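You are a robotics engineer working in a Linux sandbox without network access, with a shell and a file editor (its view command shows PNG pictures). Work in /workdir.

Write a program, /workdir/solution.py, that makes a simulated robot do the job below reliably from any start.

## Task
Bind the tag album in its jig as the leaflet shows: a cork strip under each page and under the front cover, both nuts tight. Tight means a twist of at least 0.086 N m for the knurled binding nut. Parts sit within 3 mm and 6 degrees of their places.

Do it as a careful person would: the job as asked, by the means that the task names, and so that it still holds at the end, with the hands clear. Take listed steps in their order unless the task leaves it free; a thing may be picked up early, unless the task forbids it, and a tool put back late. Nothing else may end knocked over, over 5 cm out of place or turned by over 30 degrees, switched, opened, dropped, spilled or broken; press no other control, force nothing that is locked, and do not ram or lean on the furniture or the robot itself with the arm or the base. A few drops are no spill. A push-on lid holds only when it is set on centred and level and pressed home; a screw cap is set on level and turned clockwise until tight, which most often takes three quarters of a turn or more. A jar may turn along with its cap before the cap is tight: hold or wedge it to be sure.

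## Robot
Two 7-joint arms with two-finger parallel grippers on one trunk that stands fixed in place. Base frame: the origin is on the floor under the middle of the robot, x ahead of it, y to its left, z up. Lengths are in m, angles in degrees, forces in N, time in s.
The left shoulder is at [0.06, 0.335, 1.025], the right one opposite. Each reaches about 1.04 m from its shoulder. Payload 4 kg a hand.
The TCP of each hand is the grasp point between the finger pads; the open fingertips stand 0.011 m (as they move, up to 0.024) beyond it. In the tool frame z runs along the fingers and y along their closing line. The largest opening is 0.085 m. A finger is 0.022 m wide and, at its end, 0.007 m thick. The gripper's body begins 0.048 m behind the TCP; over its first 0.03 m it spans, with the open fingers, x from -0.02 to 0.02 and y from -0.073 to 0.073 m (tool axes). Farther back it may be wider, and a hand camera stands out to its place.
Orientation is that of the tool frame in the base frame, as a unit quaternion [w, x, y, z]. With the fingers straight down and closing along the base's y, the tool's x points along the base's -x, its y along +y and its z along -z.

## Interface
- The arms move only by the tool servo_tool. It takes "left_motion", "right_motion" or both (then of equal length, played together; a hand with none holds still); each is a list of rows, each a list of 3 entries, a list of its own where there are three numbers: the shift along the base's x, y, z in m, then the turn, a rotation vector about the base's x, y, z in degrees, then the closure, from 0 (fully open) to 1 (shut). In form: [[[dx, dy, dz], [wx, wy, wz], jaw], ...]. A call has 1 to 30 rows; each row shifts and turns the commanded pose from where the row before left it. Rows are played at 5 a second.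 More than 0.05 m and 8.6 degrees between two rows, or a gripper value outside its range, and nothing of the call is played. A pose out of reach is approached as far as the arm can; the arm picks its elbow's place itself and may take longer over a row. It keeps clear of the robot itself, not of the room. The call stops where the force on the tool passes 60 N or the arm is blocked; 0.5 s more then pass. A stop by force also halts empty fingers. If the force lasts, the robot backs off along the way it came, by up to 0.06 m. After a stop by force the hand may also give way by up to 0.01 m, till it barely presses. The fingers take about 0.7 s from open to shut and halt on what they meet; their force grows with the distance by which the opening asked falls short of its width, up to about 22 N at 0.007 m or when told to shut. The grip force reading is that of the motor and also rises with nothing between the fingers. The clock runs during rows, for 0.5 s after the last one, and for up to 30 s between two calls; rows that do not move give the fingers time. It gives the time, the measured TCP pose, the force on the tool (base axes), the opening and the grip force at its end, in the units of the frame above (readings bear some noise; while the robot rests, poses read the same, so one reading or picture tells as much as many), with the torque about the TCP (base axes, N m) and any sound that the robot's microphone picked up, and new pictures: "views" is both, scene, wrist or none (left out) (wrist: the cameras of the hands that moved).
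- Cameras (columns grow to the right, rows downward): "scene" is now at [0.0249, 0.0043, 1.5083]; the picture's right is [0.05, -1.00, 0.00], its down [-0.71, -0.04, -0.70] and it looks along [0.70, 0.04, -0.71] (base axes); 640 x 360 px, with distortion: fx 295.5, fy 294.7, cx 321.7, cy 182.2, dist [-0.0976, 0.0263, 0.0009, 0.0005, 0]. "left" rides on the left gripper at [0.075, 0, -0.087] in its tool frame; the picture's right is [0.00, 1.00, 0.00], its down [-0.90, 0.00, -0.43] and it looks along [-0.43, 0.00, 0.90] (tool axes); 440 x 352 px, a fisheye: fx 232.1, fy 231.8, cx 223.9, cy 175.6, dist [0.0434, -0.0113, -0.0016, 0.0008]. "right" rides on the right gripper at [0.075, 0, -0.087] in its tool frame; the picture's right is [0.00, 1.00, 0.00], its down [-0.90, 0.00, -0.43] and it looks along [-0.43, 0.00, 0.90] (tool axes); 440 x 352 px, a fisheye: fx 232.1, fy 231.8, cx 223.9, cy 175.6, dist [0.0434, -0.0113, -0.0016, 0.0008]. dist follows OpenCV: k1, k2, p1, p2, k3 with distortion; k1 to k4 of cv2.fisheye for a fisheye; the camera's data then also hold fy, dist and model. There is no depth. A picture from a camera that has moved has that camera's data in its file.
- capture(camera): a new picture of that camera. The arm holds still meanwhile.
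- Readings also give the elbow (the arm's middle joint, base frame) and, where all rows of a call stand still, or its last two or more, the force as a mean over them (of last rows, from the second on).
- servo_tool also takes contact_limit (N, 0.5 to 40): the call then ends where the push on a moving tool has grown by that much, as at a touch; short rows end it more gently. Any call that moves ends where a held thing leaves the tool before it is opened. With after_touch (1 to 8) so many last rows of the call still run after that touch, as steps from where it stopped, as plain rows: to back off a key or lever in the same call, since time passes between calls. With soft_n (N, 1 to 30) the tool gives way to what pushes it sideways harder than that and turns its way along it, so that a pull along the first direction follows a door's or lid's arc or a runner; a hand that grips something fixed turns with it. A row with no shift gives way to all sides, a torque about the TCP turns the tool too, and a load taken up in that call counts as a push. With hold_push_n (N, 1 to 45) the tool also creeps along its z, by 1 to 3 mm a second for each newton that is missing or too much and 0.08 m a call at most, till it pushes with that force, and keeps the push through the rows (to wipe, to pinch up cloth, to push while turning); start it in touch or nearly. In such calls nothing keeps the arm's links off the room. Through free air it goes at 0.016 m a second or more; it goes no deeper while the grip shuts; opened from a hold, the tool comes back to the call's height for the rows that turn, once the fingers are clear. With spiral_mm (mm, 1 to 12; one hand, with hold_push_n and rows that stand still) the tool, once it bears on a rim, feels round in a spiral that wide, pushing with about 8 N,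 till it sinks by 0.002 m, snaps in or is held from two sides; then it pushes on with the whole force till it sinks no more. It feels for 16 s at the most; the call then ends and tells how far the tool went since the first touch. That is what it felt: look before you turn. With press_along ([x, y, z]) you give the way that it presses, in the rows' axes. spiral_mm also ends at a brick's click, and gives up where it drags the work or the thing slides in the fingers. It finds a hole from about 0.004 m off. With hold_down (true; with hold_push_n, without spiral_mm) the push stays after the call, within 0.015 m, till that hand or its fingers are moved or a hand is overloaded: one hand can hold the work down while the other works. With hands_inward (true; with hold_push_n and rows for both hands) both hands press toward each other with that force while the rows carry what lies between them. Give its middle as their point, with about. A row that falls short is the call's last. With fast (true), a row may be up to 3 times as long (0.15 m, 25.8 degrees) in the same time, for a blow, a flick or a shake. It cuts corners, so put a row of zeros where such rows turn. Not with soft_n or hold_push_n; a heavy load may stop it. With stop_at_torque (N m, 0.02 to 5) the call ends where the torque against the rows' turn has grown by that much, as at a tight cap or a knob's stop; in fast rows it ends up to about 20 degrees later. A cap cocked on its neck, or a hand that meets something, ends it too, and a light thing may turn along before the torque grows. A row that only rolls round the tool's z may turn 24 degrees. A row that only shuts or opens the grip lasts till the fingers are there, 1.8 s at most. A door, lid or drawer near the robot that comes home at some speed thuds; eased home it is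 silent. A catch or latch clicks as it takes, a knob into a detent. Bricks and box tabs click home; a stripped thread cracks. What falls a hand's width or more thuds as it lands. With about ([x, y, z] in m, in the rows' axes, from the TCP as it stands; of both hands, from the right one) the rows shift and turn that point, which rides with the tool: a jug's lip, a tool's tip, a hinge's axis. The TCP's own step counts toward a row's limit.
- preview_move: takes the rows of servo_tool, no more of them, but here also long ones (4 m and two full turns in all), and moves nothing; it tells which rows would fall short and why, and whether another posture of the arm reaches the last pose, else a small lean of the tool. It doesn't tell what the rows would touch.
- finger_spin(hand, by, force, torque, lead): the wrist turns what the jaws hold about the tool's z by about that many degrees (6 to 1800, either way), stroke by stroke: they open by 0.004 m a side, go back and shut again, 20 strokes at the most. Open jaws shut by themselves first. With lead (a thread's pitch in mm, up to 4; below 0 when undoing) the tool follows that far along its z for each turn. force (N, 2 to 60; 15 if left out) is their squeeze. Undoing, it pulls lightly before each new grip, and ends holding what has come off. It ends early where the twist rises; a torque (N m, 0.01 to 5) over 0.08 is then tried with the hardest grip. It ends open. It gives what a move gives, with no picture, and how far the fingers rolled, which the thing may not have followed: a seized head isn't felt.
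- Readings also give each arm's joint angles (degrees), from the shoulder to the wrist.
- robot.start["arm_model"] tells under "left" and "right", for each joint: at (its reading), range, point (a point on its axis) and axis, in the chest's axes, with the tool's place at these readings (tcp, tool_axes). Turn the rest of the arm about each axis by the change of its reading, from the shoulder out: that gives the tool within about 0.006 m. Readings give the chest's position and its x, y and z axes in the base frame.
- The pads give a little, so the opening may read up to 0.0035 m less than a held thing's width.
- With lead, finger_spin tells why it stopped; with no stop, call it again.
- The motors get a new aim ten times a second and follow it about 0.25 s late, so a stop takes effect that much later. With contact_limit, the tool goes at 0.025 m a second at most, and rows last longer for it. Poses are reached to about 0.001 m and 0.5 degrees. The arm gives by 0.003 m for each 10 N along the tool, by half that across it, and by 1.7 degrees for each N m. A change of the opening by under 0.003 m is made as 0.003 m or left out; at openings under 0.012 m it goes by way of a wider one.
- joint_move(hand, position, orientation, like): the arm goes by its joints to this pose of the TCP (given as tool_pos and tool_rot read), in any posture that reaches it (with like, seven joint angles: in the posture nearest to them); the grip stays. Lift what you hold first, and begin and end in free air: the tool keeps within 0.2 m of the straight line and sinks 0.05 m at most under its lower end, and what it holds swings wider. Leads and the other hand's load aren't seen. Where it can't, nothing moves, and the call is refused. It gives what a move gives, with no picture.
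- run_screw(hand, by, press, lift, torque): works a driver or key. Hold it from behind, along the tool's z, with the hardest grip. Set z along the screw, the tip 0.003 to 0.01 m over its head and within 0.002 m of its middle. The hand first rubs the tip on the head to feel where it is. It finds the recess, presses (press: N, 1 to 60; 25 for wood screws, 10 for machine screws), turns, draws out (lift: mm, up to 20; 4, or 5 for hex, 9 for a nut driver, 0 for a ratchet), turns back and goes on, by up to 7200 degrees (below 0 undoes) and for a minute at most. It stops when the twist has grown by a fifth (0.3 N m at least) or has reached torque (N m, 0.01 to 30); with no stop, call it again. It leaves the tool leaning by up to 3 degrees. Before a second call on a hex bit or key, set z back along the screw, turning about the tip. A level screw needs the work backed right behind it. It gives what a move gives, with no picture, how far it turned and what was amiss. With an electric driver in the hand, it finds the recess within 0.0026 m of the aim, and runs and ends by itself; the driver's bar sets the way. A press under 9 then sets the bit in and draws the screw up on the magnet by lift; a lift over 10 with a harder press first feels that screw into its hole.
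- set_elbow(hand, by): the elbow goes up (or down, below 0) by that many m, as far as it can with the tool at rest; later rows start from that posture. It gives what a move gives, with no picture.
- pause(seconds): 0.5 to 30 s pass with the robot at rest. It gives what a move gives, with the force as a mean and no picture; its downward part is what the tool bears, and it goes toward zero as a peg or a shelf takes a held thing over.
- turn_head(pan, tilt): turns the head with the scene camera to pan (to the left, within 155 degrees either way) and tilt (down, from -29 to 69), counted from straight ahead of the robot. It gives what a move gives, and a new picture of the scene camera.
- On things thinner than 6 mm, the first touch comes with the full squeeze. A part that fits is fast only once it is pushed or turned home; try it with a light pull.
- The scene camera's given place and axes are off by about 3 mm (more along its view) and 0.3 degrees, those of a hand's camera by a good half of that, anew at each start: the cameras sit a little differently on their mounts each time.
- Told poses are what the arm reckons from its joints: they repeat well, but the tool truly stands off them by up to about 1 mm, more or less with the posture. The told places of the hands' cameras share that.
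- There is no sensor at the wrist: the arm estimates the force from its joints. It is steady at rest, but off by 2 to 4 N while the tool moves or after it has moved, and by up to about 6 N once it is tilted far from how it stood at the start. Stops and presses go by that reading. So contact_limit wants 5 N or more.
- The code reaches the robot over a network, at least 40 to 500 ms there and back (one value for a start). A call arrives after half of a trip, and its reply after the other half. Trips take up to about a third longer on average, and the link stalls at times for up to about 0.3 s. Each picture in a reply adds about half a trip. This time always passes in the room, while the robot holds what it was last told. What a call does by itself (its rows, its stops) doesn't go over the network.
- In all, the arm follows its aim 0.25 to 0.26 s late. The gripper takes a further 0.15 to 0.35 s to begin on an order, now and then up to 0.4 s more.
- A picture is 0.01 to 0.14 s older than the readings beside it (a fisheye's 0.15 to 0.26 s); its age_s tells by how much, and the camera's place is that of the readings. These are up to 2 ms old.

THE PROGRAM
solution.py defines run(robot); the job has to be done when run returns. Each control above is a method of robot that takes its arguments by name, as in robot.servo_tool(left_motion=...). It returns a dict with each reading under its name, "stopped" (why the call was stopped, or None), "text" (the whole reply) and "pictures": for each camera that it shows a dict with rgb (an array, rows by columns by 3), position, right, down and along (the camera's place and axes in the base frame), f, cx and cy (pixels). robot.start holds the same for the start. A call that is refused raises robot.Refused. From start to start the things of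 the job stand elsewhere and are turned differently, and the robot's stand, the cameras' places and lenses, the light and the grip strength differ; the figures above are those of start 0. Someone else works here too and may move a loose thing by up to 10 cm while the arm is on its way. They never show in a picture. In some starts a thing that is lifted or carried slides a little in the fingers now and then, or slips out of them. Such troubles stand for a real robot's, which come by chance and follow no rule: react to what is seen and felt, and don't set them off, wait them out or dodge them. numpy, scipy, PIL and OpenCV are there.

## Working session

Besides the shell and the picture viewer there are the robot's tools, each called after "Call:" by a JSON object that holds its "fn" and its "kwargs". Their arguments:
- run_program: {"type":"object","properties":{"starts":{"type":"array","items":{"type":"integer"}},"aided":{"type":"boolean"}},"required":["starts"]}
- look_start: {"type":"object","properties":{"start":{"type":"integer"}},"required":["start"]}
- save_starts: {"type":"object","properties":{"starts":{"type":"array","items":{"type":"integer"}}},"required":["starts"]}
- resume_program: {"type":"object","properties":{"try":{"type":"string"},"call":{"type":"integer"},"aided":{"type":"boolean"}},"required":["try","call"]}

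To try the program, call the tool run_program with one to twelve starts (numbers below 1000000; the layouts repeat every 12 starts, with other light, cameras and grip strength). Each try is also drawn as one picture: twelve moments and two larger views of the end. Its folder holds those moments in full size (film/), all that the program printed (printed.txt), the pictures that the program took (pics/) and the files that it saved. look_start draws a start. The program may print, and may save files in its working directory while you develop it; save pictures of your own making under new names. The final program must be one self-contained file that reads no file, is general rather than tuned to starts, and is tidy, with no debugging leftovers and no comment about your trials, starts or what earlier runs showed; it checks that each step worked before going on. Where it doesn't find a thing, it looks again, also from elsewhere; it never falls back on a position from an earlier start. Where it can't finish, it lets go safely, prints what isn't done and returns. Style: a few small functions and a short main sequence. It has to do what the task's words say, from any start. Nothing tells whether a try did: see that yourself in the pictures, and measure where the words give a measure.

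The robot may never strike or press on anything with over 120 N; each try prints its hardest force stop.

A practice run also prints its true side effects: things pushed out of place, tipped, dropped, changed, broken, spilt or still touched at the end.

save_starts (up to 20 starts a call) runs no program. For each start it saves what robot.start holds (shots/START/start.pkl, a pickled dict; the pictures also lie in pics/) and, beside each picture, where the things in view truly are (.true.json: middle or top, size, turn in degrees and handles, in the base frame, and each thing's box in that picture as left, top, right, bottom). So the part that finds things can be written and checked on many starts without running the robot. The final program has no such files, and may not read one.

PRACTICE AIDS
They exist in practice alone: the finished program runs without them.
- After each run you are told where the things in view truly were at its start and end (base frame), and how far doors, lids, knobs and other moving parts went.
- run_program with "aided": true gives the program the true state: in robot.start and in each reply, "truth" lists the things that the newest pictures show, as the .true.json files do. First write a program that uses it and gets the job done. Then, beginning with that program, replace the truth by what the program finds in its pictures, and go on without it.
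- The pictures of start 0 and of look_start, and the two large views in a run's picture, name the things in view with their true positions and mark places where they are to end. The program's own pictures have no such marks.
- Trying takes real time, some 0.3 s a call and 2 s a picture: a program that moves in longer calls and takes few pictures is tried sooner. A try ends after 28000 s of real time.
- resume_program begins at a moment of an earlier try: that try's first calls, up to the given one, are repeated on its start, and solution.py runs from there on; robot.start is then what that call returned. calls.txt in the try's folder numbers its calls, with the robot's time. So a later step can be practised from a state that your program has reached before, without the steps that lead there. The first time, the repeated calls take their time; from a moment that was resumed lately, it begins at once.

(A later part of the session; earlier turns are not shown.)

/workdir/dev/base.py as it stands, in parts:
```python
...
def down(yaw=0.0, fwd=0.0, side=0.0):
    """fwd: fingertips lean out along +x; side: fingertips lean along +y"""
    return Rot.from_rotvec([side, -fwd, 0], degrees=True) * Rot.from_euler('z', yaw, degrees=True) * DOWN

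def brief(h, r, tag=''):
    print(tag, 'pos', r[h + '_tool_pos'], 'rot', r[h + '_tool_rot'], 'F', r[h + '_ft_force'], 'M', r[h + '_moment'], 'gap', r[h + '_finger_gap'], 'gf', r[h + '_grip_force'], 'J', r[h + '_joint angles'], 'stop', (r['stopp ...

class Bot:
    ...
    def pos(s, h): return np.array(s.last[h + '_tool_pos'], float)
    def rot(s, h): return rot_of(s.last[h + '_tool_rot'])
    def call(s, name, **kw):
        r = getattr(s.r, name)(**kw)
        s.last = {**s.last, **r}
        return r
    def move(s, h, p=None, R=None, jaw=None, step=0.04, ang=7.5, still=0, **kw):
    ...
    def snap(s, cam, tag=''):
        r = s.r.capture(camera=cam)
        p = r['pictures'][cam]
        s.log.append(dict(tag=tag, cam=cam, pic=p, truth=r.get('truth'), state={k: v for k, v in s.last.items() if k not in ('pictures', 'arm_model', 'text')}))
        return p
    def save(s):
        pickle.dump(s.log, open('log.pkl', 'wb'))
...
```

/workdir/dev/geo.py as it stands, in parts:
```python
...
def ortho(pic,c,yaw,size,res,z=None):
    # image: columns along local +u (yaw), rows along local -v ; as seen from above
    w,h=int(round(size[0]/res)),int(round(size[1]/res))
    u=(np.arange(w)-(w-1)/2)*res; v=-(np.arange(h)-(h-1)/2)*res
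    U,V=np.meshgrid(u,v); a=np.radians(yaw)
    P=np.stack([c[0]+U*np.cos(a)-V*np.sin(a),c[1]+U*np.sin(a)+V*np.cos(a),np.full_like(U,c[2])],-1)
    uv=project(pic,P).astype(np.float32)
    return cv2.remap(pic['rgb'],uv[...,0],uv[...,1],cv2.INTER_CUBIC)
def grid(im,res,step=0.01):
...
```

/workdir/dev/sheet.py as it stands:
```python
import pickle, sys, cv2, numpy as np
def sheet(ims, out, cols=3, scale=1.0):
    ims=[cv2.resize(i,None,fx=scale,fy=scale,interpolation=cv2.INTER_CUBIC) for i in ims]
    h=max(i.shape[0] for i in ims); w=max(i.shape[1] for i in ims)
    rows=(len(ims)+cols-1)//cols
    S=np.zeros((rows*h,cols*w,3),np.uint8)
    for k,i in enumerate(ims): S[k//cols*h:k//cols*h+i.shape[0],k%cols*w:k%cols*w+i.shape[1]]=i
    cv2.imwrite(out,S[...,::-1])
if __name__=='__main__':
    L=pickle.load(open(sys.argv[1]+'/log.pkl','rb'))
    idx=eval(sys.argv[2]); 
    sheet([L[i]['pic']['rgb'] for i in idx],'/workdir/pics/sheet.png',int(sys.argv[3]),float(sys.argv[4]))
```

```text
 pos [0.5996, -0.0999, 1.0001] rot [0.062, 0.704, 0.705, 0.059] F [0.0, -0.2, -1.4] M [0.02, -0.01, 0.08] gap 0.0852 gf 0.0 J [3.0, 40.7, -45.4, 68.2, 35.3, 75.2, 43.7] stop  t 25.1 []

start 7: the program ran to its end; ended at 30 s after 17 calls; force stops 0; side effects: none; picture: runs/005_start7/film.png
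truly, at the start (base frame, m): cork strip middle [0.702, -0.204, 0.812], turned -13.0 degrees; green page middle [0.708, 0.299, 0.814], turned 172.0 degrees; cork strip middle [0.692, -0.247, 0.812], turned -13.0 degrees; pink page middle [0.684, 0.131, 0.814], turned 172.0 degrees; cork strip middle [0.683, -0.291, 0.812], turned -13.0 degrees; brown front cover middle [0.696, 0.215, 0.811], turned 172.0 degrees; knurled binding nut middle [0.628, -0.118, 0.806], turned 145.0 degrees; knurled binding nut middle [0.654, -0.052, 0.806], turned -79.0 degrees; strip rest middle [0.692, -0.247, 0.805], turned -103.0 degrees
truly, at the end (base frame, m): cork strip middle [0.702, -0.204, 0.812], turned -13.0 degrees; green page middle [0.708, 0.299, 0.814], turned 172.0 degrees; cork strip middle [0.692, -0.247, 0.812], turned -13.0 degrees; pink page middle [0.684, 0.131, 0.814], turned 172.0 degrees; cork strip middle [0.683, -0.291, 0.812], turned -13.0 degrees; brown front cover middle [0.696, 0.215, 0.811], turned 172.0 degrees; knurled binding nut middle [0.628, -0.118, 0.806], turned 145.0 degrees; knurled binding nut middle [0.654, -0.052, 0.806], turned -79.0 degrees; strip rest middle [0.692, -0.247, 0.805], turned -103.0 degrees; page rest middle [0.696, 0.215, 0.805], turned -98.0 degrees; blue back cover middle [0.725, -0.04, 0.835], turned -90.0 degrees; binding jig middle [0.725, -0.04, 0.811], turned -90.0 degrees; sheet of pink paper middle [0.47, -0.68, 0.76], its own corners [[0.366, -0.605, 0.76], [0.374, -0.765, 0.76], [0.574, -0.755, 0.76], [0.566, -0.595, 0.76]], 100% lying open
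truly, parts that move: top left small parts cabinet drawer slides from 0 (shut) to 125 (open) mm: 0 at the start, 0 to 0 on the way, 0 at the end; middle left small parts cabinet drawer slides from 0 (shut) to 125 (open) mm: 0 at the start, 0 to 0 on the way, 0 at the end
 pos [0.6214, 0.2693, 1.0003] rot [0.001, 0.992, 0.001, 0.13] F [1.8, 0.9, -0.4] M [-0.06, 0.33, -0.02] gap 0.0851 gf 0.1 J [23.0, 27.4, 25.2, 83.1, -13.0, 57.2, 3.7] stop  t 9.8 []
 pos [0.6192, 0.0395, 1.0] rot [-0.001, 0.991, -0.001, 0.131] F [0.8, 1.5, 1.1] M [-0.19, 0.18, -0.2] gap 0.0851 gf 0.2 J [44.2, 37.9, 26.0, 65.4, -10.2, 66.1, -21.8] stop  t 12.0 []
 pos [0.6005, 0.1, 1.0003] rot [0.06, -0.703, 0.706, -0.062] F [1.0, 0.9, 0.7] M [-0.02, 0.18, 0.19] gap 0.0851 gf 0.1 J [27.5, 33.4, 4.4, 69.6, 1.6, 68.0, 65.7] stop  t 15.6 []
 pos [0.6209, -0.2702, 1.0002] rot [0.001, 0.991, -0.003, 0.131] F [-0.5, -0.2, -0.7] M [0.03, -0.4, -0.07] gap 0.0851 gf 0.2 J [-8.7, 28.9, -25.4, 81.9, 18.1, 58.0, -20.4] stop  t 21.9 []
 pos [0.619, -0.0403, 0.9996] rot [0.003, 0.992, 0.002, 0.13] F [-0.9, -0.2, -1.1] M [0.02, -0.44, -0.12] gap 0.0851 gf 0.1 J [20.2, 38.9, -22.4, 63.9, 24.8, 68.8, -43.3] stop  t 24.1 []
 pos [0.6002, -0.1003, 1.0] rot [0.06, 0.705, 0.704, 0.062] F [-0.6, 0.6, 0.7] M [-0.03, -0.19, -0.34] gap 0.0851 gf 0.0 J [3.1, 40.2, -44.4, 68.5, 34.3, 74.3, 44.2] stop  t 27.5 []

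start 8: the program ran to its end; ended at 27 s after 17 calls; force stops 0; side effects: none; picture: runs/005_start8/film.png
truly, at the start (base frame, m): cork strip middle [0.715, -0.172, 0.812], turned 38.0 degrees; green page middle [0.741, 0.318, 0.814], turned -180.0 degrees; cork strip middle [0.742, -0.207, 0.812], turned 38.0 degrees; pink page middle [0.742, 0.148, 0.814], turned -180.0 degrees; cork strip middle [0.77, -0.243, 0.812], turned 38.0 degrees; brown front cover middle [0.742, 0.233, 0.811], turned -180.0 degrees; knurled binding nut middle [0.664, -0.001, 0.806], turned 61.0 degrees; knurled binding nut middle [0.667, -0.053, 0.806], turned -16.0 degrees; blue back cover middle [0.775, 0.01, 0.835], turned -90.0 degrees; page rest middle [0.742, 0.233, 0.805], turned -90.0 degrees; binding jig middle [0.775, 0.01, 0.811], turned -90.0 degrees
truly, at the end (base frame, m): cork strip middle [0.715, -0.172, 0.812], turned 38.0 degrees; green page middle [0.741, 0.318, 0.814], turned -180.0 degrees; cork strip middle [0.742, -0.207, 0.812], turned 38.0 degrees; pink page middle [0.742, 0.148, 0.814], turned -180.0 degrees; cork strip middle [0.77, -0.243, 0.812], turned 38.0 degrees; brown front cover middle [0.742, 0.233, 0.811], turned -180.0 degrees; knurled binding nut middle [0.664, -0.001, 0.806], turned 61.0 degrees; knurled binding nut middle [0.667, -0.053, 0.806], turned -16.0 degrees; page rest middle [0.742, 0.233, 0.805], turned -90.0 degrees; strip rest middle [0.742, -0.207, 0.805], turned -52.0 degrees; sheet of pink paper middle [0.52, -0.63, 0.76], its own corners [[0.416, -0.555, 0.76], [0.424, -0.715, 0.76], [0.624, -0.705, 0.76], [0.616, -0.545, 0.76]], 100% lying open
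truly, parts that move: middle left small parts cabinet drawer slides from 0 (shut) to 125 (open) mm: 0 at the start, 0 to 0 on the way, 0 at the end
 pos [0.6195, 0.2703, 1.0] rot [-0.002, 0.992, 0.004, 0.128] F [0.2, 0.1, -1.2] M [0.18, 0.23, -0.11] gap 0.0852 gf 0.0 J [18.9, 26.8, 18.5, 83.0, -8.4, 56.9, -0.1] stop  t 9.2 []
 pos [0.6208, 0.0401, 1.0004] rot [-0.003, 0.992, -0.001, 0.129] F [0.2, 0.4, -0.8] M [0.21, 0.22, -0.15] gap 0.0852 gf 0.0 J [40.0, 37.5, 17.9, 64.5, -4.2, 66.1, -25.6] stop  t 11.1 []
 pos [0.5997, 0.0997, 1.0006] rot [0.056, -0.703, 0.706, -0.063] F [0.5, 0.3, -1.5] M [0.25, 0.14, 0.03] gap 0.0852 gf 0.0 J [22.6, 33.7, -4.2, 69.3, 6.4, 68.4, 62.5] stop  t 14.2 []
 pos [0.6198, -0.2694, 1.0003] rot [0.0, 0.992, 0.0, 0.13] F [-0.3, -1.0, 0.9] M [0.09, 0.07, -0.09] gap 0.0852 gf 0.1 J [-6.4, 28.1, -21.2, 82.1, 15.1, 57.4, -17.9] stop  t 19.5 []
 pos [0.6203, -0.0404, 0.9996] rot [0.001, 0.991, 0.0, 0.13] F [0.3, -0.3, 2.4] M [0.1, 0.13, -0.07] gap 0.0852 gf 0.0 J [22.0, 38.4, -18.4, 63.9, 21.7, 68.0, -41.7] stop  t 21.4 []
 pos [0.5992, -0.1005, 0.9998] rot [0.061, 0.705, 0.704, 0.063] F [0.5, -0.2, 1.7] M [0.05, 0.27, -0.1] gap 0.0852 gf 0.0 J [4.4, 38.9, -40.9, 69.2, 31.7, 72.9, 45.5] stop  t 24.5 []

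start 9: the program ran to its end; ended at 28 s after 17 calls; force stops 0; side effects: none; picture: runs/005_start9/film.png
truly, at the start (base frame, m): cork strip middle [0.625, -0.15, 0.812], turned -14.0 degrees; green page middle [0.628, 0.338, 0.814], turned 174.0 degrees; cork strip middle [0.614, -0.194, 0.812], turned -14.0 degrees; pink page middle [0.609, 0.169, 0.814], turned 174.0 degrees; cork strip middle [0.603, -0.237, 0.812], turned -14.0 degrees; brown front cover middle [0.619, 0.253, 0.811], turned 174.0 degrees; knurled binding nut middle [0.596, 0.045, 0.806], turned 40.0 degrees; knurled binding nut middle [0.588, -0.022, 0.806], turned 123.0 degrees; strip rest middle [0.614, -0.194, 0.805], turned -104.0 degrees; blue back cover middle [0.675, 0.01, 0.835], turned -90.0 degrees; binding jig middle [0.675, 0.01, 0.811], turned -90.0 degrees; page rest middle [0.619, 0.253, 0.805], turned -96.0 degrees; album leaflet middle [0.826, -0.004, 0.94], turned -94.0 degrees
truly, at the end (base frame, m): cork strip middle [0.625, -0.15, 0.812], turned -14.0 degrees; green page middle [0.628, 0.338, 0.814], turned 174.0 degrees; cork strip middle [0.614, -0.194, 0.812], turned -14.0 degrees; pink page middle [0.609, 0.169, 0.814], turned 174.0 degrees; cork strip middle [0.603, -0.237, 0.812], turned -14.0 degrees; brown front cover middle [0.619, 0.253, 0.811], turned 174.0 degrees; knurled binding nut middle [0.596, 0.045, 0.806], turned 40.0 degrees; knurled binding nut middle [0.588, -0.022, 0.806], turned 123.0 degrees; page rest middle [0.619, 0.253, 0.805], turned -96.0 degrees; strip rest middle [0.614, -0.194, 0.805], turned -104.0 degrees; top left small parts cabinet drawer middle [0.775, -0.604, 0.994], slid to 0.0 (shut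 0.0, open 0.125); sheet of pink paper middle [0.42, -0.63, 0.76], its own corners [[0.316, -0.555, 0.76], [0.324, -0.715, 0.76], [0.524, -0.705, 0.76], [0.516, -0.545, 0.76]], 100% lying open; middle left small parts cabinet drawer middle [0.775, -0.604, 0.897], slid to 0.0 (shut 0.0, open 0.125); blue back cover middle [0.675, 0.01, 0.835], turned -90.0 degrees; binding jig middle [0.675, 0.01, 0.811], turned -90.0 degrees
truly, parts that move: top left small parts cabinet drawer slides from 0 (shut) to 125 (open) mm: 0 at the start, 0 to 0 on the way, 0 at the end; middle left small parts cabinet drawer slides from 0 (shut) to 125 (open) mm: 0 at the start, 0 to 0 on the way, 0 at the end; bottom left small parts cabinet drawer slides from 0 (shut) to 125 (open) mm: 0 at the start, 0 to 0 on the way, 0 at the end
 pos [0.6207, 0.2696, 1.0] rot [0.0, 0.992, 0.001, 0.127] F [-1.0, -1.3, 2.3] M [0.14, -0.07, 0.14] gap 0.0851 gf 0.0 J [19.7, 27.1, 19.9, 82.8, -9.7, 57.2, 1.1] stop  t 9.5 []
 pos [0.6194, 0.0399, 0.9998] rot [-0.003, 0.991, 0.001, 0.131] F [0.7, -0.7, 0.4] M [0.14, -0.05, 0.12] gap 0.0851 gf 0.0 J [41.1, 37.4, 19.6, 65.2, -5.1, 65.7, -25.3] stop  t 11.5 []
 pos [0.5999, 0.0999, 1.0004] rot [0.06, -0.702, 0.707, -0.061] F [0.1, -1.1, 0.8] M [0.14, 0.07, -0.05] gap 0.0851 gf 0.0 J [23.7, 33.6, -2.4, 69.4, 5.8, 68.3, 63.1] stop  t 14.7 []
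 pos [0.6213, -0.2701, 0.9998] rot [-0.004, 0.992, 0.0, 0.127] F [-0.5, 0.9, -1.9] M [-0.25, -0.23, -0.07] gap 0.0851 gf 0.0 J [-10.9, 29.7, -28.4, 81.4, 19.3, 58.7, -20.8] stop  t 20.6 []
 pos [0.6197, -0.0398, 0.9993] rot [0.005, 0.991, 0.001, 0.131] F [-0.1, -0.8, -0.4] M [-0.03, -0.07, 0.05] gap 0.0851 gf 0.0 J [19.5, 39.4, -24.4, 63.7, 26.5, 69.3, -44.4] stop  t 22.5 []
 pos [0.6006, -0.0996, 1.0011] rot [0.059, 0.705, 0.704, 0.062] F [-0.2, 1.3, -1.1] M [-0.06, -0.05, -0.03] gap 0.0851 gf 0.1 J [1.9, 41.4, -47.8, 68.0, 36.7, 75.7, 42.9] stop  t 25.8 []

start 10: the program ran to its end; ended at 36 s after 17 calls; force stops 0; side effects: none; picture: runs/005_start10/film.png
truly, at the start (base frame, m): cork strip middle [0.705, -0.164, 0.812], turned 6.0 degrees; green page middle [0.754, 0.32, 0.814], turned 175.0 degrees; cork strip middle [0.71, -0.208, 0.812], turned 6.0 degrees; pink page middle [0.74, 0.151, 0.814], turned 175.0 degrees; cork strip middle [0.714, -0.253, 0.812], turned 6.0 degrees; brown front cover middle [0.747, 0.235, 0.811], turned 175.0 degrees; knurled binding nut middle [0.699, -0.073, 0.806], turned -102.0 degrees; knurled binding nut middle [0.671, -0.006, 0.806], turned -99.0 degrees; blue back cover middle [0.775, 0.01, 0.835], turned -90.0 degrees
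truly, at the end (base frame, m): cork strip middle [0.705, -0.164, 0.812], turned 6.0 degrees; green page middle [0.754, 0.32, 0.814], turned 175.0 degrees; cork strip middle [0.71, -0.208, 0.812], turned 6.0 degrees; pink page middle [0.74, 0.151, 0.814], turned 175.0 degrees; cork strip middle [0.714, -0.253, 0.812], turned 6.0 degrees; brown front cover middle [0.747, 0.235, 0.811], turned 175.0 degrees; knurled binding nut middle [0.699, -0.073, 0.806], turned -102.0 degrees; knurled binding nut middle [0.671, -0.006, 0.806], turned -99.0 degrees; strip rest middle [0.71, -0.208, 0.805], turned -84.0 degrees; page rest middle [0.747, 0.235, 0.805], turned -95.0 degrees; sheet of pink paper middle [0.52, -0.63, 0.76], its own corners [[0.416, -0.555, 0.76], [0.424, -0.715, 0.76], [0.624, -0.705, 0.76], [0.616, -0.545, 0.76]], 100% lying open
truly, parts that move: top left small parts cabinet drawer slides from 0 (shut) to 125 (open) mm: 0 at the start, 0 to 0 on the way, 0 at the end; middle left small parts cabinet drawer slides from 0 (shut) to 125 (open) mm: 0 at the start, 0 to 0 on the way, 0 at the end
 pos [0.6201, 0.2698, 0.9996] rot [-0.001, 0.992, 0.001, 0.129] F [-2.1, -1.8, -1.5] M [0.11, -0.27, 0.12] gap 0.0853 gf 0.0 J [18.7, 26.8, 18.2, 83.0, -8.5, 56.8, 0.2] stop  t 10.7 []
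 pos [0.62, 0.0397, 1.0008] rot [-0.003, 0.992, 0.0, 0.13] F [-1.0, -0.2, -1.5] M [0.02, -0.14, -0.01] gap 0.0853 gf 0.1 J [40.1, 37.4, 17.8, 64.5, -4.0, 66.2, -25.9] stop  t 13.5 []
 pos [0.5996, 0.1004, 0.9999] rot [0.061, -0.704, 0.705, -0.059] F [-0.6, -1.7, -2.5] M [0.33, -0.14, -0.01] gap 0.0853 gf 0.1 J [23.2, 33.7, -3.6, 69.4, 6.9, 68.4, 62.0] stop  t 17.5 []
 pos [0.6196, -0.2703, 1.0] rot [0.0, 0.992, 0.0, 0.129] F [1.3, -0.7, -0.4] M [0.06, 0.23, -0.05] gap 0.0853 gf 0.0 J [159.2, -30.7, 139.1, 83.8, 26.8, 59.4, -24.7] stop  t 24.7 []
 pos [0.6202, -0.0602, 1.0001] rot [-0.001, 0.991, 0.001, 0.131] F [0.4, -0.7, -0.3] M [0.18, 0.09, -0.05] gap 0.0853 gf 0.0 J [175.6, -60.6, 89.8, 69.1, 76.2, 94.1, -65.4] stop  t 28.4 [('right hand out of reach, approached as far as the arm can', 'row 6 (row 6: joint 1 at its end (1 is at the shoulder); short by 0.021 m and 0.0 degrees)')]
 pos [0.5993, -0.1004, 1.0006] rot [0.059, 0.706, 0.703, 0.062] F [0.9, -0.1, -1.2] M [0.18, 0.15, -0.06] gap 0.0853 gf 0.1 J [170.4, -62.7, 83.5, 71.3, 74.4, 99.7, 25.3] stop  t 32.4 []

start 11: the program ran to its end; ended at 25 s after 17 calls; force stops 0; side effects: none; picture: runs/005_start11/film.png
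truly, at the start (base frame, m): cork strip middle [0.659, -0.192, 0.812], turned 5.0 degrees; green page middle [0.67, 0.277, 0.814], turned -175.0 degrees; cork strip middle [0.662, -0.237, 0.812], turned 5.0 degrees; pink page middle [0.685, 0.108, 0.814], turned -175.0 degrees; cork strip middle [0.666, -0.282, 0.812], turned 5.0 degrees; brown front cover middle [0.678, 0.192, 0.811], turned -175.0 degrees; knurled binding nut middle [0.637, -0.108, 0.806], turned -90.0 degrees; knurled binding nut middle [0.635, -0.023, 0.806], turned 31.0 degrees; strip rest middle [0.662, -0.237, 0.805], turned -85.0 degrees; blue back cover middle [0.725, -0.04, 0.835], turned -90.0 degrees; binding jig middle [0.725, -0.04, 0.811], turned -90.0 degrees; page rest middle [0.678, 0.192, 0.805], turned -85.0 degrees
truly, at the end (base frame, m): cork strip middle [0.659, -0.192, 0.812], turned 5.0 degrees; green page middle [0.67, 0.277, 0.814], turned -175.0 degrees; cork strip middle [0.662, -0.237, 0.812], turned 5.0 degrees; pink page middle [0.685, 0.108, 0.814], turned -175.0 degrees; cork strip middle [0.666, -0.282, 0.812], turned 5.0 degrees; brown front cover middle [0.678, 0.192, 0.811], turned -175.0 degrees; knurled binding nut middle [0.637, -0.108, 0.806], turned -90.0 degrees; knurled binding nut middle [0.635, -0.023, 0.806], turned 31.0 degrees; page rest middle [0.678, 0.192, 0.805], turned -85.0 degrees; strip rest middle [0.662, -0.237, 0.805], turned -85.0 degrees; sheet of pink paper middle [0.47, -0.68, 0.76], its own corners [[0.366, -0.605, 0.76], [0.374, -0.765, 0.76], [0.574, -0.755, 0.76], [0.566, -0.595, 0.76]], 100% lying open
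 pos [0.6204, 0.2706, 0.9999] rot [-0.003, 0.992, 0.0, 0.129] F [0.3, -0.2, -0.4] M [0.08, 0.16, 0.19] gap 0.0852 gf 0.0 J [29.8, 28.9, 36.3, 83.4, -19.3, 58.6, 8.9] stop  t 9.8 []
 pos [0.6193, 0.04, 0.9989] rot [0.0, 0.991, -0.001, 0.131] F [0.3, -0.2, -0.7] M [-0.02, 0.0, 0.28] gap 0.0852 gf 0.0 J [49.0, 39.4, 36.4, 65.8, -18.0, 67.0, -16.9] stop  t 12.2 []
 pos [0.6004, 0.1, 1.0018] rot [0.059, -0.703, 0.706, -0.06] F [-0.5, -0.1, 0.3] M [0.07, -0.06, -0.02] gap 0.0852 gf 0.0 J [32.6, 33.7, 14.0, 69.3, -4.6, 68.8, 70.0] stop  t 16.0 []
 pos [0.4537, -0.3409, 1.0483] rot [0.0, 0.52, 0.854, 0.002] F [-1.0, -0.7, -1.6] M [0.3, -0.34, -0.08] gap 0.0852 gf 0.0 J [43.6, 61.9, 123.8, 93.7, -55.8, 117.4, -175.3] stop  t 20.4 [('right hand out of reach, approached as far as the arm can', 'row 1 (row 1: joint 6, 7 at its end (1 is at the shoulder); short by 0.013 m and 8.0 degrees)')]
 pos [0.4537, -0.3409, 1.0483] rot [0.0, 0.52, 0.854, 0.002] F [-1.0, -0.7, -1.6] M [0.3, -0.35, -0.08] gap 0.0852 gf 0.0 J [43.6, 61.9, 123.8, 93.7, -55.8, 117.4, -175.3] stop  t 21.8 [('right hand out of reach, approached as far as the arm can', 'row 1 (row 1: joint 6, 7 at its end (1 is at the shoulder); short by 0.023 m and 8.0 degrees)')]
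 pos [0.454, -0.3409, 1.0472] rot [0.0, 0.52, 0.854, 0.002] F [-0.5, -1.3, -1.2] M [0.38, -0.23, -0.06] gap 0.0852 gf 0.0 J [43.6, 62.0, 123.7, 93.9, -55.9, 117.3, -175.3] stop  t 23.2 [('right hand out of reach, approached as far as the arm can', 'row 1 (row 1: joint 6, 7 at its end (1 is at the shoulder); short by 0.035 m and 4.0 degrees)')]
```

```bash
cd /workdir; python3 -c "
import sys; sys.path.insert(0,'dev')
from geo import *; from sheet import sheet; import pickle
ims=[]
for s in (0,3,5,6,7,8,9,11):
    L=pickle.load(open(f'runs/005_start{s}/log.pkl','rb'))
    a=ortho(L[1]['pic'],[.70,.30,.8],-90,(.32,.44),0.001)
    b=ortho(L[2]['pic'],[.70,.0,.8],-90,(.28,.44),0.001)
    c=ortho(L[4 if s!=11 else 2]['pic'],[.70,-.27,.8],-90,(.26,.44),0.001)
    ims.append(grid(np.hstack([a,b,c]),0.001,0.1))
sheet(ims,'pics/sheet.png',2,1)
"
```

```text
(no output)
```

View /workdir/pics/sheet.png

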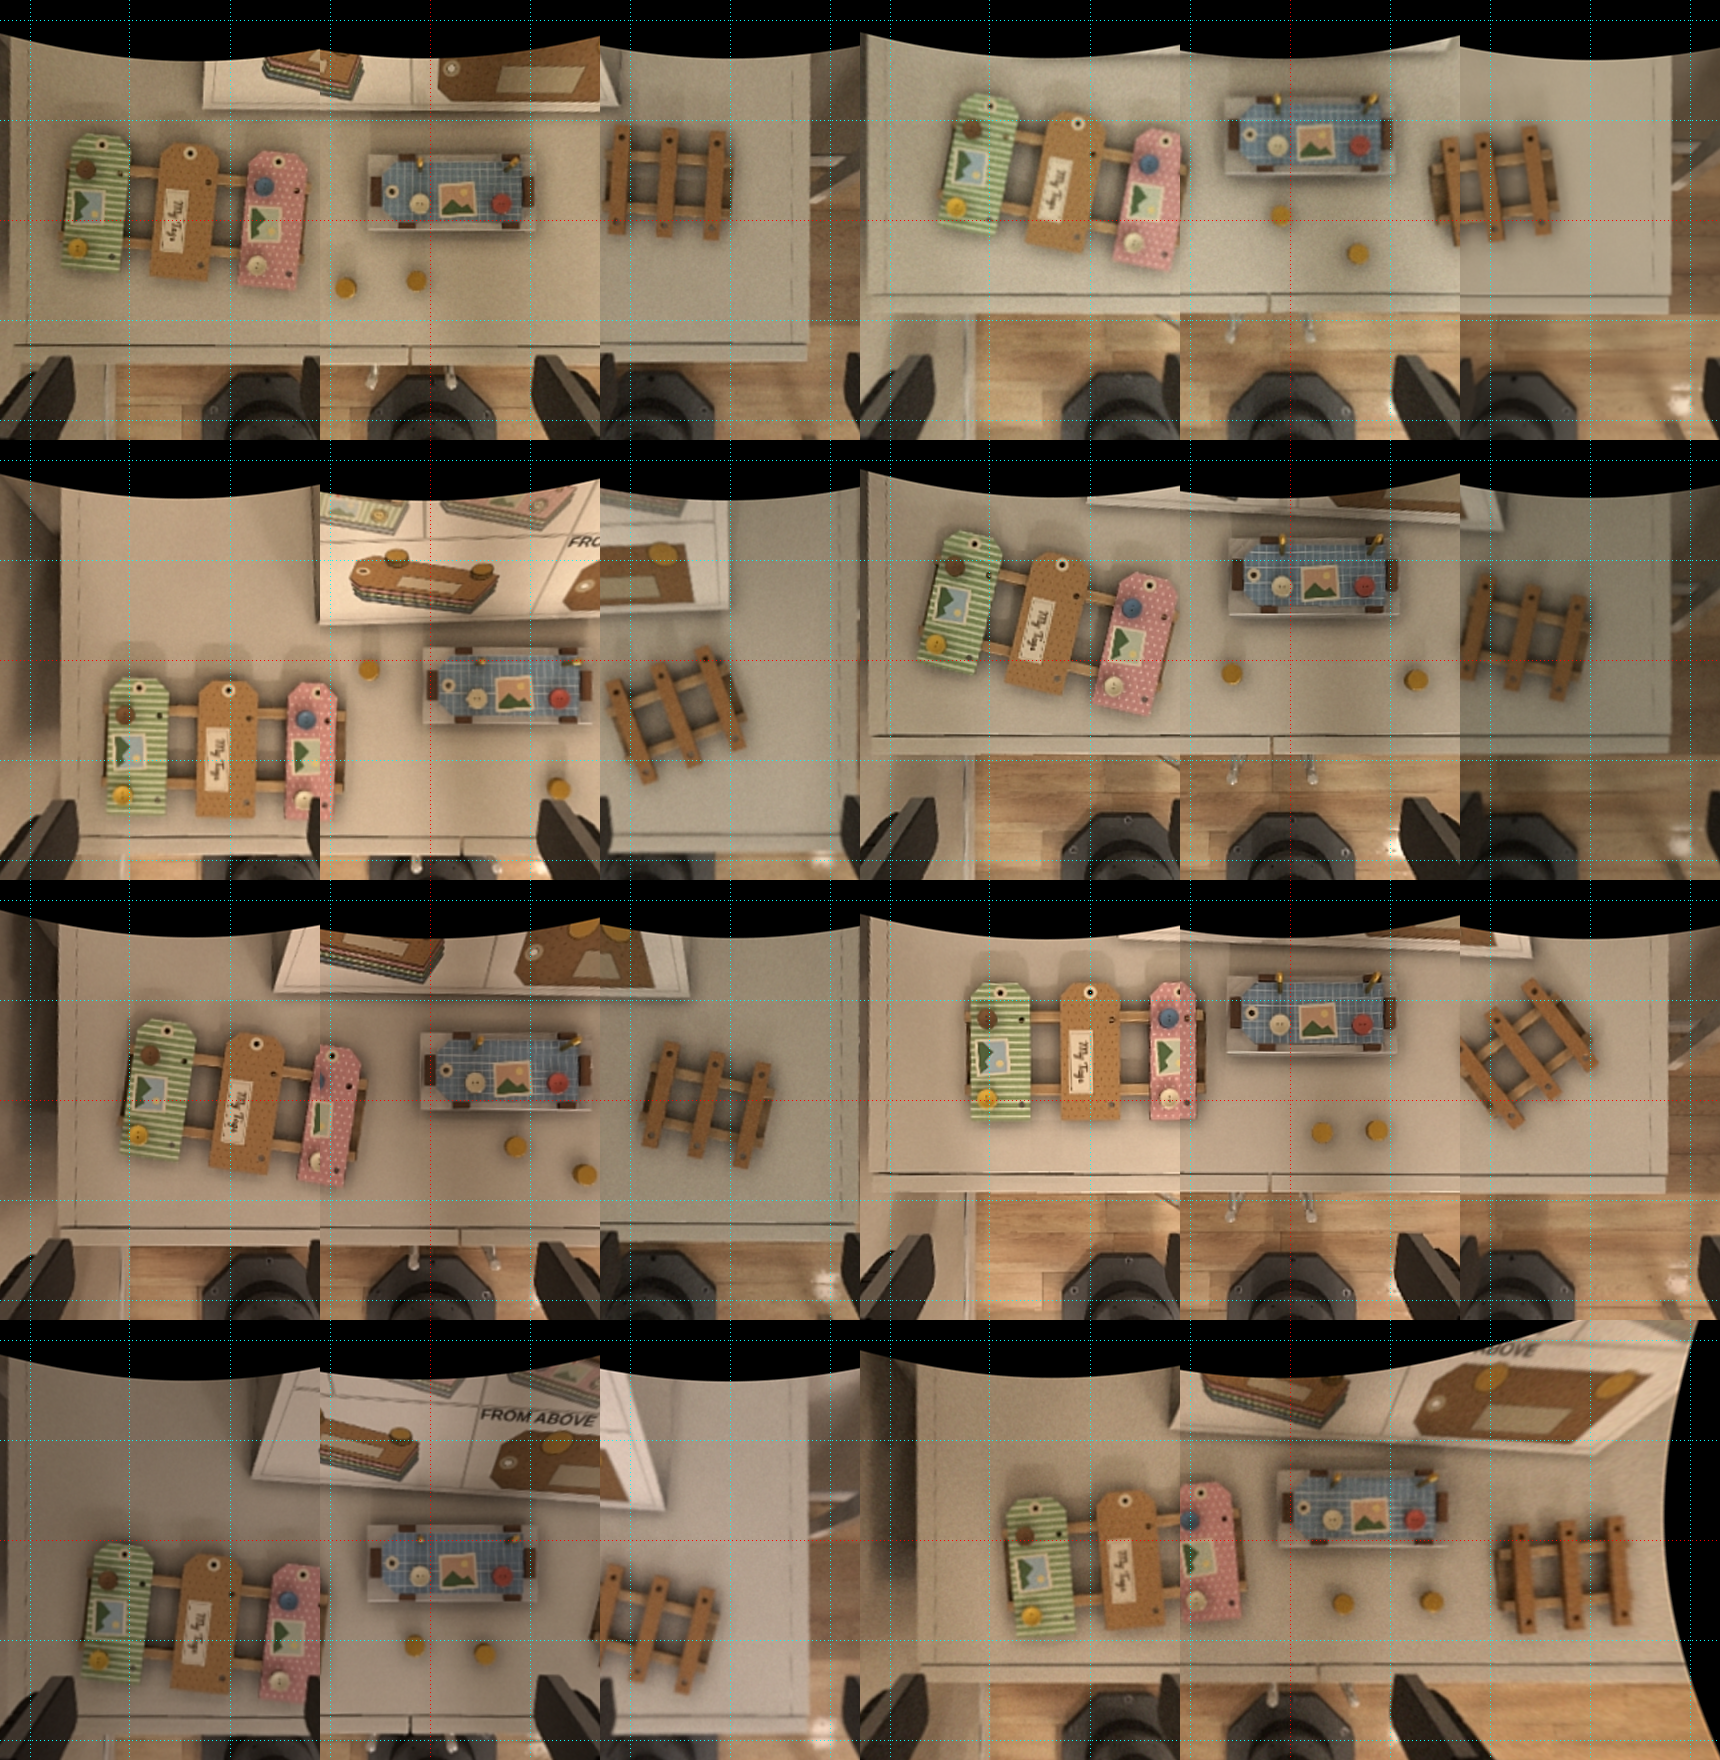

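```bash
cd /workdir; cat >> dev/base.py <<'EOF'

SIDE = {'left': 1, 'right': -1}
def tip(gap):
    return float(np.interp(gap, [0, .0125, .0203, .0343, .0554, .0683, .085], [.0235, .0238, .0234, .0226, .0194, .0163, .0107]))
def jaw_of(gap): return float(np.clip(1 - gap / 0.085, 0, 1))
def quat(R):
    x, y, z, w = R.as_quat(); return [float(w), float(x), float(y), float(z)]
def home(b, h):
    s = SIDE[h]
    r = b.call('joint_move', hand=h, position=[0.45, s * 0.33, 1.03], orientation=quat(down(s * 90)), like=[-10, 15, -10, 90, 3, 75, 85])
    brief(h, r, 'home')
def grip(b, h, gap):
    b.jaw[h] = jaw_of(gap)
    return b.call('servo_tool', **{h + '_motion': [[[0, 0, 0], [0, 0, 0], b.jaw[h]]]})
def go(b, h, p, R=None, n=2, **kw):
    r = b.move(h, p, R, **kw)
    R = R if R is not None else b.rot(h)
    for i in range(n):
        if np.linalg.norm(b.pos(h) - p) < 0.0003 and (R * b.rot(h).inv()).magnitude() < 0.003: break
        r = b.move(h, p, R)
    return r
def tr(b, name, cam='scene'):
    t = b.r.capture(camera=cam)['truth']
    return [(x['centre'], x['yaw'], x['tilt']) for x in t if x['name'] == name]
EOF
cat > dev/explore4.py <<'EOF'
def run(robot):
    b = Bot(robot)
    home(b, 'right'); home(b, 'left')
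    for h, src, dst in (('left', (0.664, -0.001), (0.648, 0.19)), ('right', (0.667, -0.053), (0.648, -0.135))):
        R = down(SIDE[h] * 90) if h == 'left' else down(-90)
        R = down(180 * 1.0) if h == 'left' else down(-179)
        b.move(h, [src[0] - 0.03, src[1], 0.88], R, jaw=jaw_of(0.034), ang=8)
        b.snap(h, 'nut view')
        go(b, h, [*src, 0.845], R)
        b.snap(h, 'nut above')
        r = go(b, h, [*src, 0.804 + tip(0.02)], R); brief(h, r, 'at nut')
        b.snap(h, 'nut between')
        r = grip(b, h, 0.0); brief(h, r, 'grip')
        b.snap(h, 'nut gripped')
        b.move(h, [*src, 0.85], R)
        b.snap(h, 'nut held')
        b.move(h, [*dst, 0.85], R)
        r = go(b, h, [*dst, 0.8045 + tip(0.02)], R); brief(h, r, 'at park')
        r = grip(b, h, 0.034)
        b.move(h, [*dst, 0.88], R)
        b.snap(h, 'nut parked')
        b.move(h, [0.5, SIDE[h] * 0.3, 0.98], down(SIDE[h] * 90), ang=8)
    h = 'left'
    R = down(90, 0, -37)
    z = R.apply([0, 0, 1])
    tipp = np.array([0.775, 0.01 + 0.06, 0.811]); p = tipp - z * tip(0.072)
    r = b.move(h, p - z * 0.06, R, jaw=0); brief(h, r, 'pre jig')
    b.snap(h, 'pre jig')
    r = go(b, h, p, R, step=0.01); brief(h, r, 'at jig')
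    r = grip(b, h, 0.0); brief(h, r, 'grip jig')
    b.snap(h, 'jig gripped')
    r = go(b, h, p + [-0.11, -0.02, 0], R, step=0.008); brief(h, r, 'pulled')
    r = grip(b, h, 0.085)
    r = b.move(h, b.pos(h) - z * 0.06, R); brief(h, r, 'away')
    for h in ('left', 'right'):
        s = SIDE[h]
        for dx, dy, zz, gap in ((0.0, 0.03, 0.90, 0.085), (0.0, 0.0, 0.885, 0.085), (0.02, -0.01, 0.885, 0.016), (0.0, -0.0, 0.88, 0.056)):
            r = go(b, h, [0.665 + dx, -0.01 + dy * (s if dy > 0 else 1), zz], down(s * 90), jaw=jaw_of(gap)); brief(h, r, 'look')
            b.snap(h, 'posts')
        print(tr(b, 'binding jig', h), tr(b, 'blue back cover', h))
        b.move(h, [0.5, s * 0.3, 0.98], down(s * 90))
    b.save()
    print('.' * 1500)
EOF
cat dev/base.py dev/explore4.py > solution.py
```

```text
(no output)
```

Call:
{"fn": "run_program", "kwargs": {"starts": [8], "aided": true}}

```text
start 8: the program ran to its end; ended at 93 s after 96 calls; force stops 0; side effects: album jig was pushed out of place; picture: runs/006_start8/film.png
truly, at the start (base frame, m): cork strip middle [0.715, -0.172, 0.812], turned 38.0 degrees; green page middle [0.741, 0.318, 0.814], turned -180.0 degrees; cork strip middle [0.742, -0.207, 0.812], turned 38.0 degrees; pink page middle [0.742, 0.148, 0.814], turned -180.0 degrees; cork strip middle [0.77, -0.243, 0.812], turned 38.0 degrees; brown front cover middle [0.742, 0.233, 0.811], turned -180.0 degrees; knurled binding nut middle [0.664, -0.001, 0.806], turned 61.0 degrees; knurled binding nut middle [0.667, -0.053, 0.806], turned -16.0 degrees; blue back cover middle [0.775, 0.01, 0.835], turned -90.0 degrees; page rest middle [0.742, 0.233, 0.805], turned -90.0 degrees; binding jig middle [0.775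, 0.01, 0.811], turned -90.0 degrees
truly, at the end (base frame, m): cork strip middle [0.715, -0.172, 0.812], turned 38.0 degrees; green page middle [0.741, 0.318, 0.814], turned -180.0 degrees; cork strip middle [0.742, -0.207, 0.812], turned 38.0 degrees; pink page middle [0.742, 0.148, 0.814], turned -180.0 degrees; cork strip middle [0.77, -0.243, 0.812], turned 38.0 degrees; brown front cover middle [0.742, 0.233, 0.811], turned -180.0 degrees; knurled binding nut middle [0.648, 0.19, 0.806], turned 61.0 degrees; knurled binding nut middle [0.648, -0.135, 0.806], turned -15.0 degrees; page rest middle [0.742, 0.233, 0.805], turned -90.0 degrees; strip rest middle [0.742, -0.207, 0.805], turned -52.0 degrees; blue back cover middle [0.664, -0.011, 0.835], turned -90.0 degrees; binding jig middle [0.664, -0.011, 0.811], turned -90.0 degrees; sheet of pink paper middle [0.52, -0.63, 0.76], its own corners [[0.416, -0.555, 0.76], [0.424, -0.715, 0.76], [0.624, -0.705, 0.76], [0.616, -0.545, 0.76]], 100% lying open
truly, parts that move: right low cupboard door turns from 0 (shut) to 108 (open) degrees: 0 at the start, 0 to 0 on the way, 0 at the end; left low cupboard door turns from 0 (shut) to 108 (open) degrees: 0 at the start, 0 to 0 on the way, 0 at the end
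.6, 0.3] M [0.37, 0.41, 0.01] gap 0.056 gf 0.0 J [28.8, 64.4, -2.2, 28.7, 1.9, 86.8, 60.3] stop  t 74.8 []
[([0.664, -0.011, 0.811], -90.0, 0)] [([0.664, -0.011, 0.835], -90.0, 0)]
look pos [0.665, -0.0399, 0.8991] rot [0.0, 0.709, 0.705, 0.0] F [-0.4, -0.9, 1.5] M [0.3, -0.02, -0.1] gap 0.0852 gf 0.0 J [20.9, 59.6, -16.5, 37.5, 14.2, 84.2, 58.7] stop  t 81.6 []
look pos [0.6648, -0.01, 0.8848] rot [0.0, 0.707, 0.708, 0.0] F [-1.8, -0.5, 0.0] M [0.16, -0.42, -0.1] gap 0.0852 gf 0.0 J [23.8, 62.9, -16.1, 32.8, 14.4, 85.4, 57.6] stop  t 84.1 []
look pos [0.6851, -0.02, 0.8846] rot [-0.001, 0.707, 0.708, 0.001] F [0.5, 0.9, 0.9] M [-0.19, 0.06, -0.15] gap 0.0164 gf 0.0 J [23.3, 66.4, -15.8, 24.9, 14.3, 89.5, 60.2] stop  t 87.3 []
look pos [0.6653, -0.0099, 0.8803] rot [-0.001, 0.71, 0.705, 0.001] F [0.7, 0.6, 2.8] M [0.01, 0.18, -0.02] gap 0.0564 gf 0.0 J [23.7, 63.0, -16.0, 33.5, 14.1, 84.5, 57.1] stop  t 90.2 []
[([0.664, -0.011, 0.811], -90.0, 0)] [([0.664, -0.011, 0.835], -90.0, 0)]
.........................................................................................................................................................................................................................................................................................................................................................................................................................................................................................................................................................................................................................................................................................................................................................................................................................................................................................................................................................................................................................................................................................................................................................................................................................................................................................................................................................................................................................................................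...................................................................................................
```

```bash
cd /workdir; cat runs/006_start8/printed.txt | cut -c1-210 | head -16; python3 dev/sheet.py runs/006_start8 "[0,2,4,12,13,14,15,16,17,18,20,21]" 4 1.1
```

```text
home pos [0.4501, -0.33, 1.0299] rot [-0.002, 0.706, 0.708, 0.0] F [-0.7, 1.3, 2.2] M [-0.21, -0.06, 0.04] gap 0.0852 gf 0.1 J [-12.2, 13.4, -15.0, 94.7, 3.4, 72.5, 86.7] stop  t 3.5 []
home pos [0.4503, 0.33, 1.0298] rot [-0.001, -0.705, 0.709, 0.001] F [-0.4, 0.0, 0.7] M [0.16, 0.09, -0.03] gap 0.0852 gf 0.0 J [-11.3, 13.3, -13.9, 94.8, 3.3, 72.4, 87.0] stop  t 7.0 []
at nut pos [0.6644, -0.0009, 0.8273] rot [-0.001, 1.0, -0.003, -0.001] F [-0.7, 0.0, -0.6] M [0.08, 0.11, 0.04] gap 0.0345 gf 0.1 J [30.7, 65.1, 7.5, 36.8, -6.9, 78.4, -25.8] stop  t 15.3 []
grip pos [0.6641, -0.0005, 0.8273] rot [-0.001, 1.0, -0.003, -0.001] F [1.2, 0.6, 1.2] M [0.06, 0.35, -0.05] gap 0.02 gf 43.6 J [30.7, 65.0, 7.5, 37.1, -6.9, 78.3, -25.7] stop  t 16.8 []
at park pos [0.6477, 0.1899, 0.8278] rot [-0.001, 1.0, -0.002, 0.002] F [2.2, 0.8, 0.9] M [-0.07, 0.56, 0.03] gap 0.02 gf 44.2 J [16.3, 51.1, 6.2, 67.9, -5.4, 61.1, -9.7] stop  t 21.9 []
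at nut pos [0.667, -0.0525, 0.8279] rot [0.002, 1.0, 0.009, 0.0] F [-0.5, -0.9, 0.8] M [0.16, 0.11, -0.02] gap 0.0341 gf 0.1 J [25.8, 60.8, 3.6, 46.2, -3.1, 73.2, -22.1] stop  t 35.5 []
grip pos [0.667, -0.0525, 0.8279] rot [0.002, 1.0, 0.009, 0.0] F [-0.6, -0.8, 1.0] M [0.15, 0.11, -0.02] gap 0.0192 gf 44.0 J [25.8, 60.8, 3.6, 46.2, -3.1, 73.2, -22.1] stop  t 37.0 []
at park pos [0.6483, -0.1341, 0.828] rot [0.001, 1.0, 0.011, 0.0] F [-0.7, -0.9, 1.4] M [0.4, -0.11, -0.03] gap 0.0192 gf 43.7 J [19.6, 53.4, 2.9, 62.7, -2.5, 64.0, -15.4] stop  t 41.8 []
pre jig pos [0.7741, 0.1149, 0.8708] rot [-0.228, -0.669, 0.671, -0.225] F [-0.6, -1.7, 0.4] M [0.71, 0.07, -0.12] gap 0.0848 gf 0.1 J [-1.9, 74.9, -26.1, 21.4, -12.3, 82.4, 86.8] stop  t 49.9 []
at jig pos [0.7751, 0.0794, 0.8231] rot [-0.226, -0.67, 0.671, -0.223] F [1.6, -1.5, 2.3] M [0.85, 0.21, -0.21] gap 0.0848 gf 0.0 J [1.0, 78.3, -25.6, 22.2, -12.1, 77.2, 86.6] stop  t 53.4 []
grip jig pos [0.775, 0.0799, 0.8234] rot [-0.226, -0.67, 0.671, -0.223] F [1.4, -1.2, 3.4] M [0.62, 0.24, -0.07] gap 0.072 gf 43.5 J [0.9, 78.1, -25.6, 22.5, -12.1, 77.1, 86.6] stop  t 55.2 []
pulled pos [0.6647, 0.0593, 0.8233] rot [-0.224, -0.671, 0.671, -0.224] F [3.4, 0.1, 0.9] M [0.71, 0.36, -0.14] gap 0.072 gf 43.6 J [-5.6, 61.2, -29.7, 67.3, -14.1, 50.0, 90.3] stop  t 60.4 []
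away pos [0.6631, 0.0945, 0.8705] rot [-0.223, -0.67, 0.671, -0.225] F [0.2, -0.4, 1.0] M [0.49, 0.04, -0.2] gap 0.0852 gf 0.0 J [-8.9, 56.5, -29.3, 67.6, -15.3, 55.4, 91.1] stop  t 62.7 []
look pos [0.6649, 0.0197, 0.9001] rot [0.0, 0.707, -0.707, 0.001] F [0.0, 0.1, -2.1] M [0.18, 0.26, 0.02] gap 0.0852 gf 0.0 J [25.3, 60.7, -7.0, 33.6, 6.1, 85.8, 60.9] stop  t 65.9 []
look pos [0.665, -0.0104, 0.8849] rot [0.0, 0.708, -0.706, 0.003] F [0.6, 0.3, 0.0] M [0.12, 0.28, -0.07] gap 0.0852 gf 0.0 J [27.8, 64.4, -6.7, 28.3, 6.0, 87.2, 58.9] stop  t 68.5 []
look pos [0.6844, -0.0195, 0.8855] rot [0.0, -0.706, 0.708, -0.001] F [0.7, 1.4, 0.4] M [-0.03, 0.3, -0.04] gap 0.016 gf 0.0 J [29.1, 75.8, -2.3, 2.1, 2.2, 102.0, 60.9] stop  t 71.8 []
```

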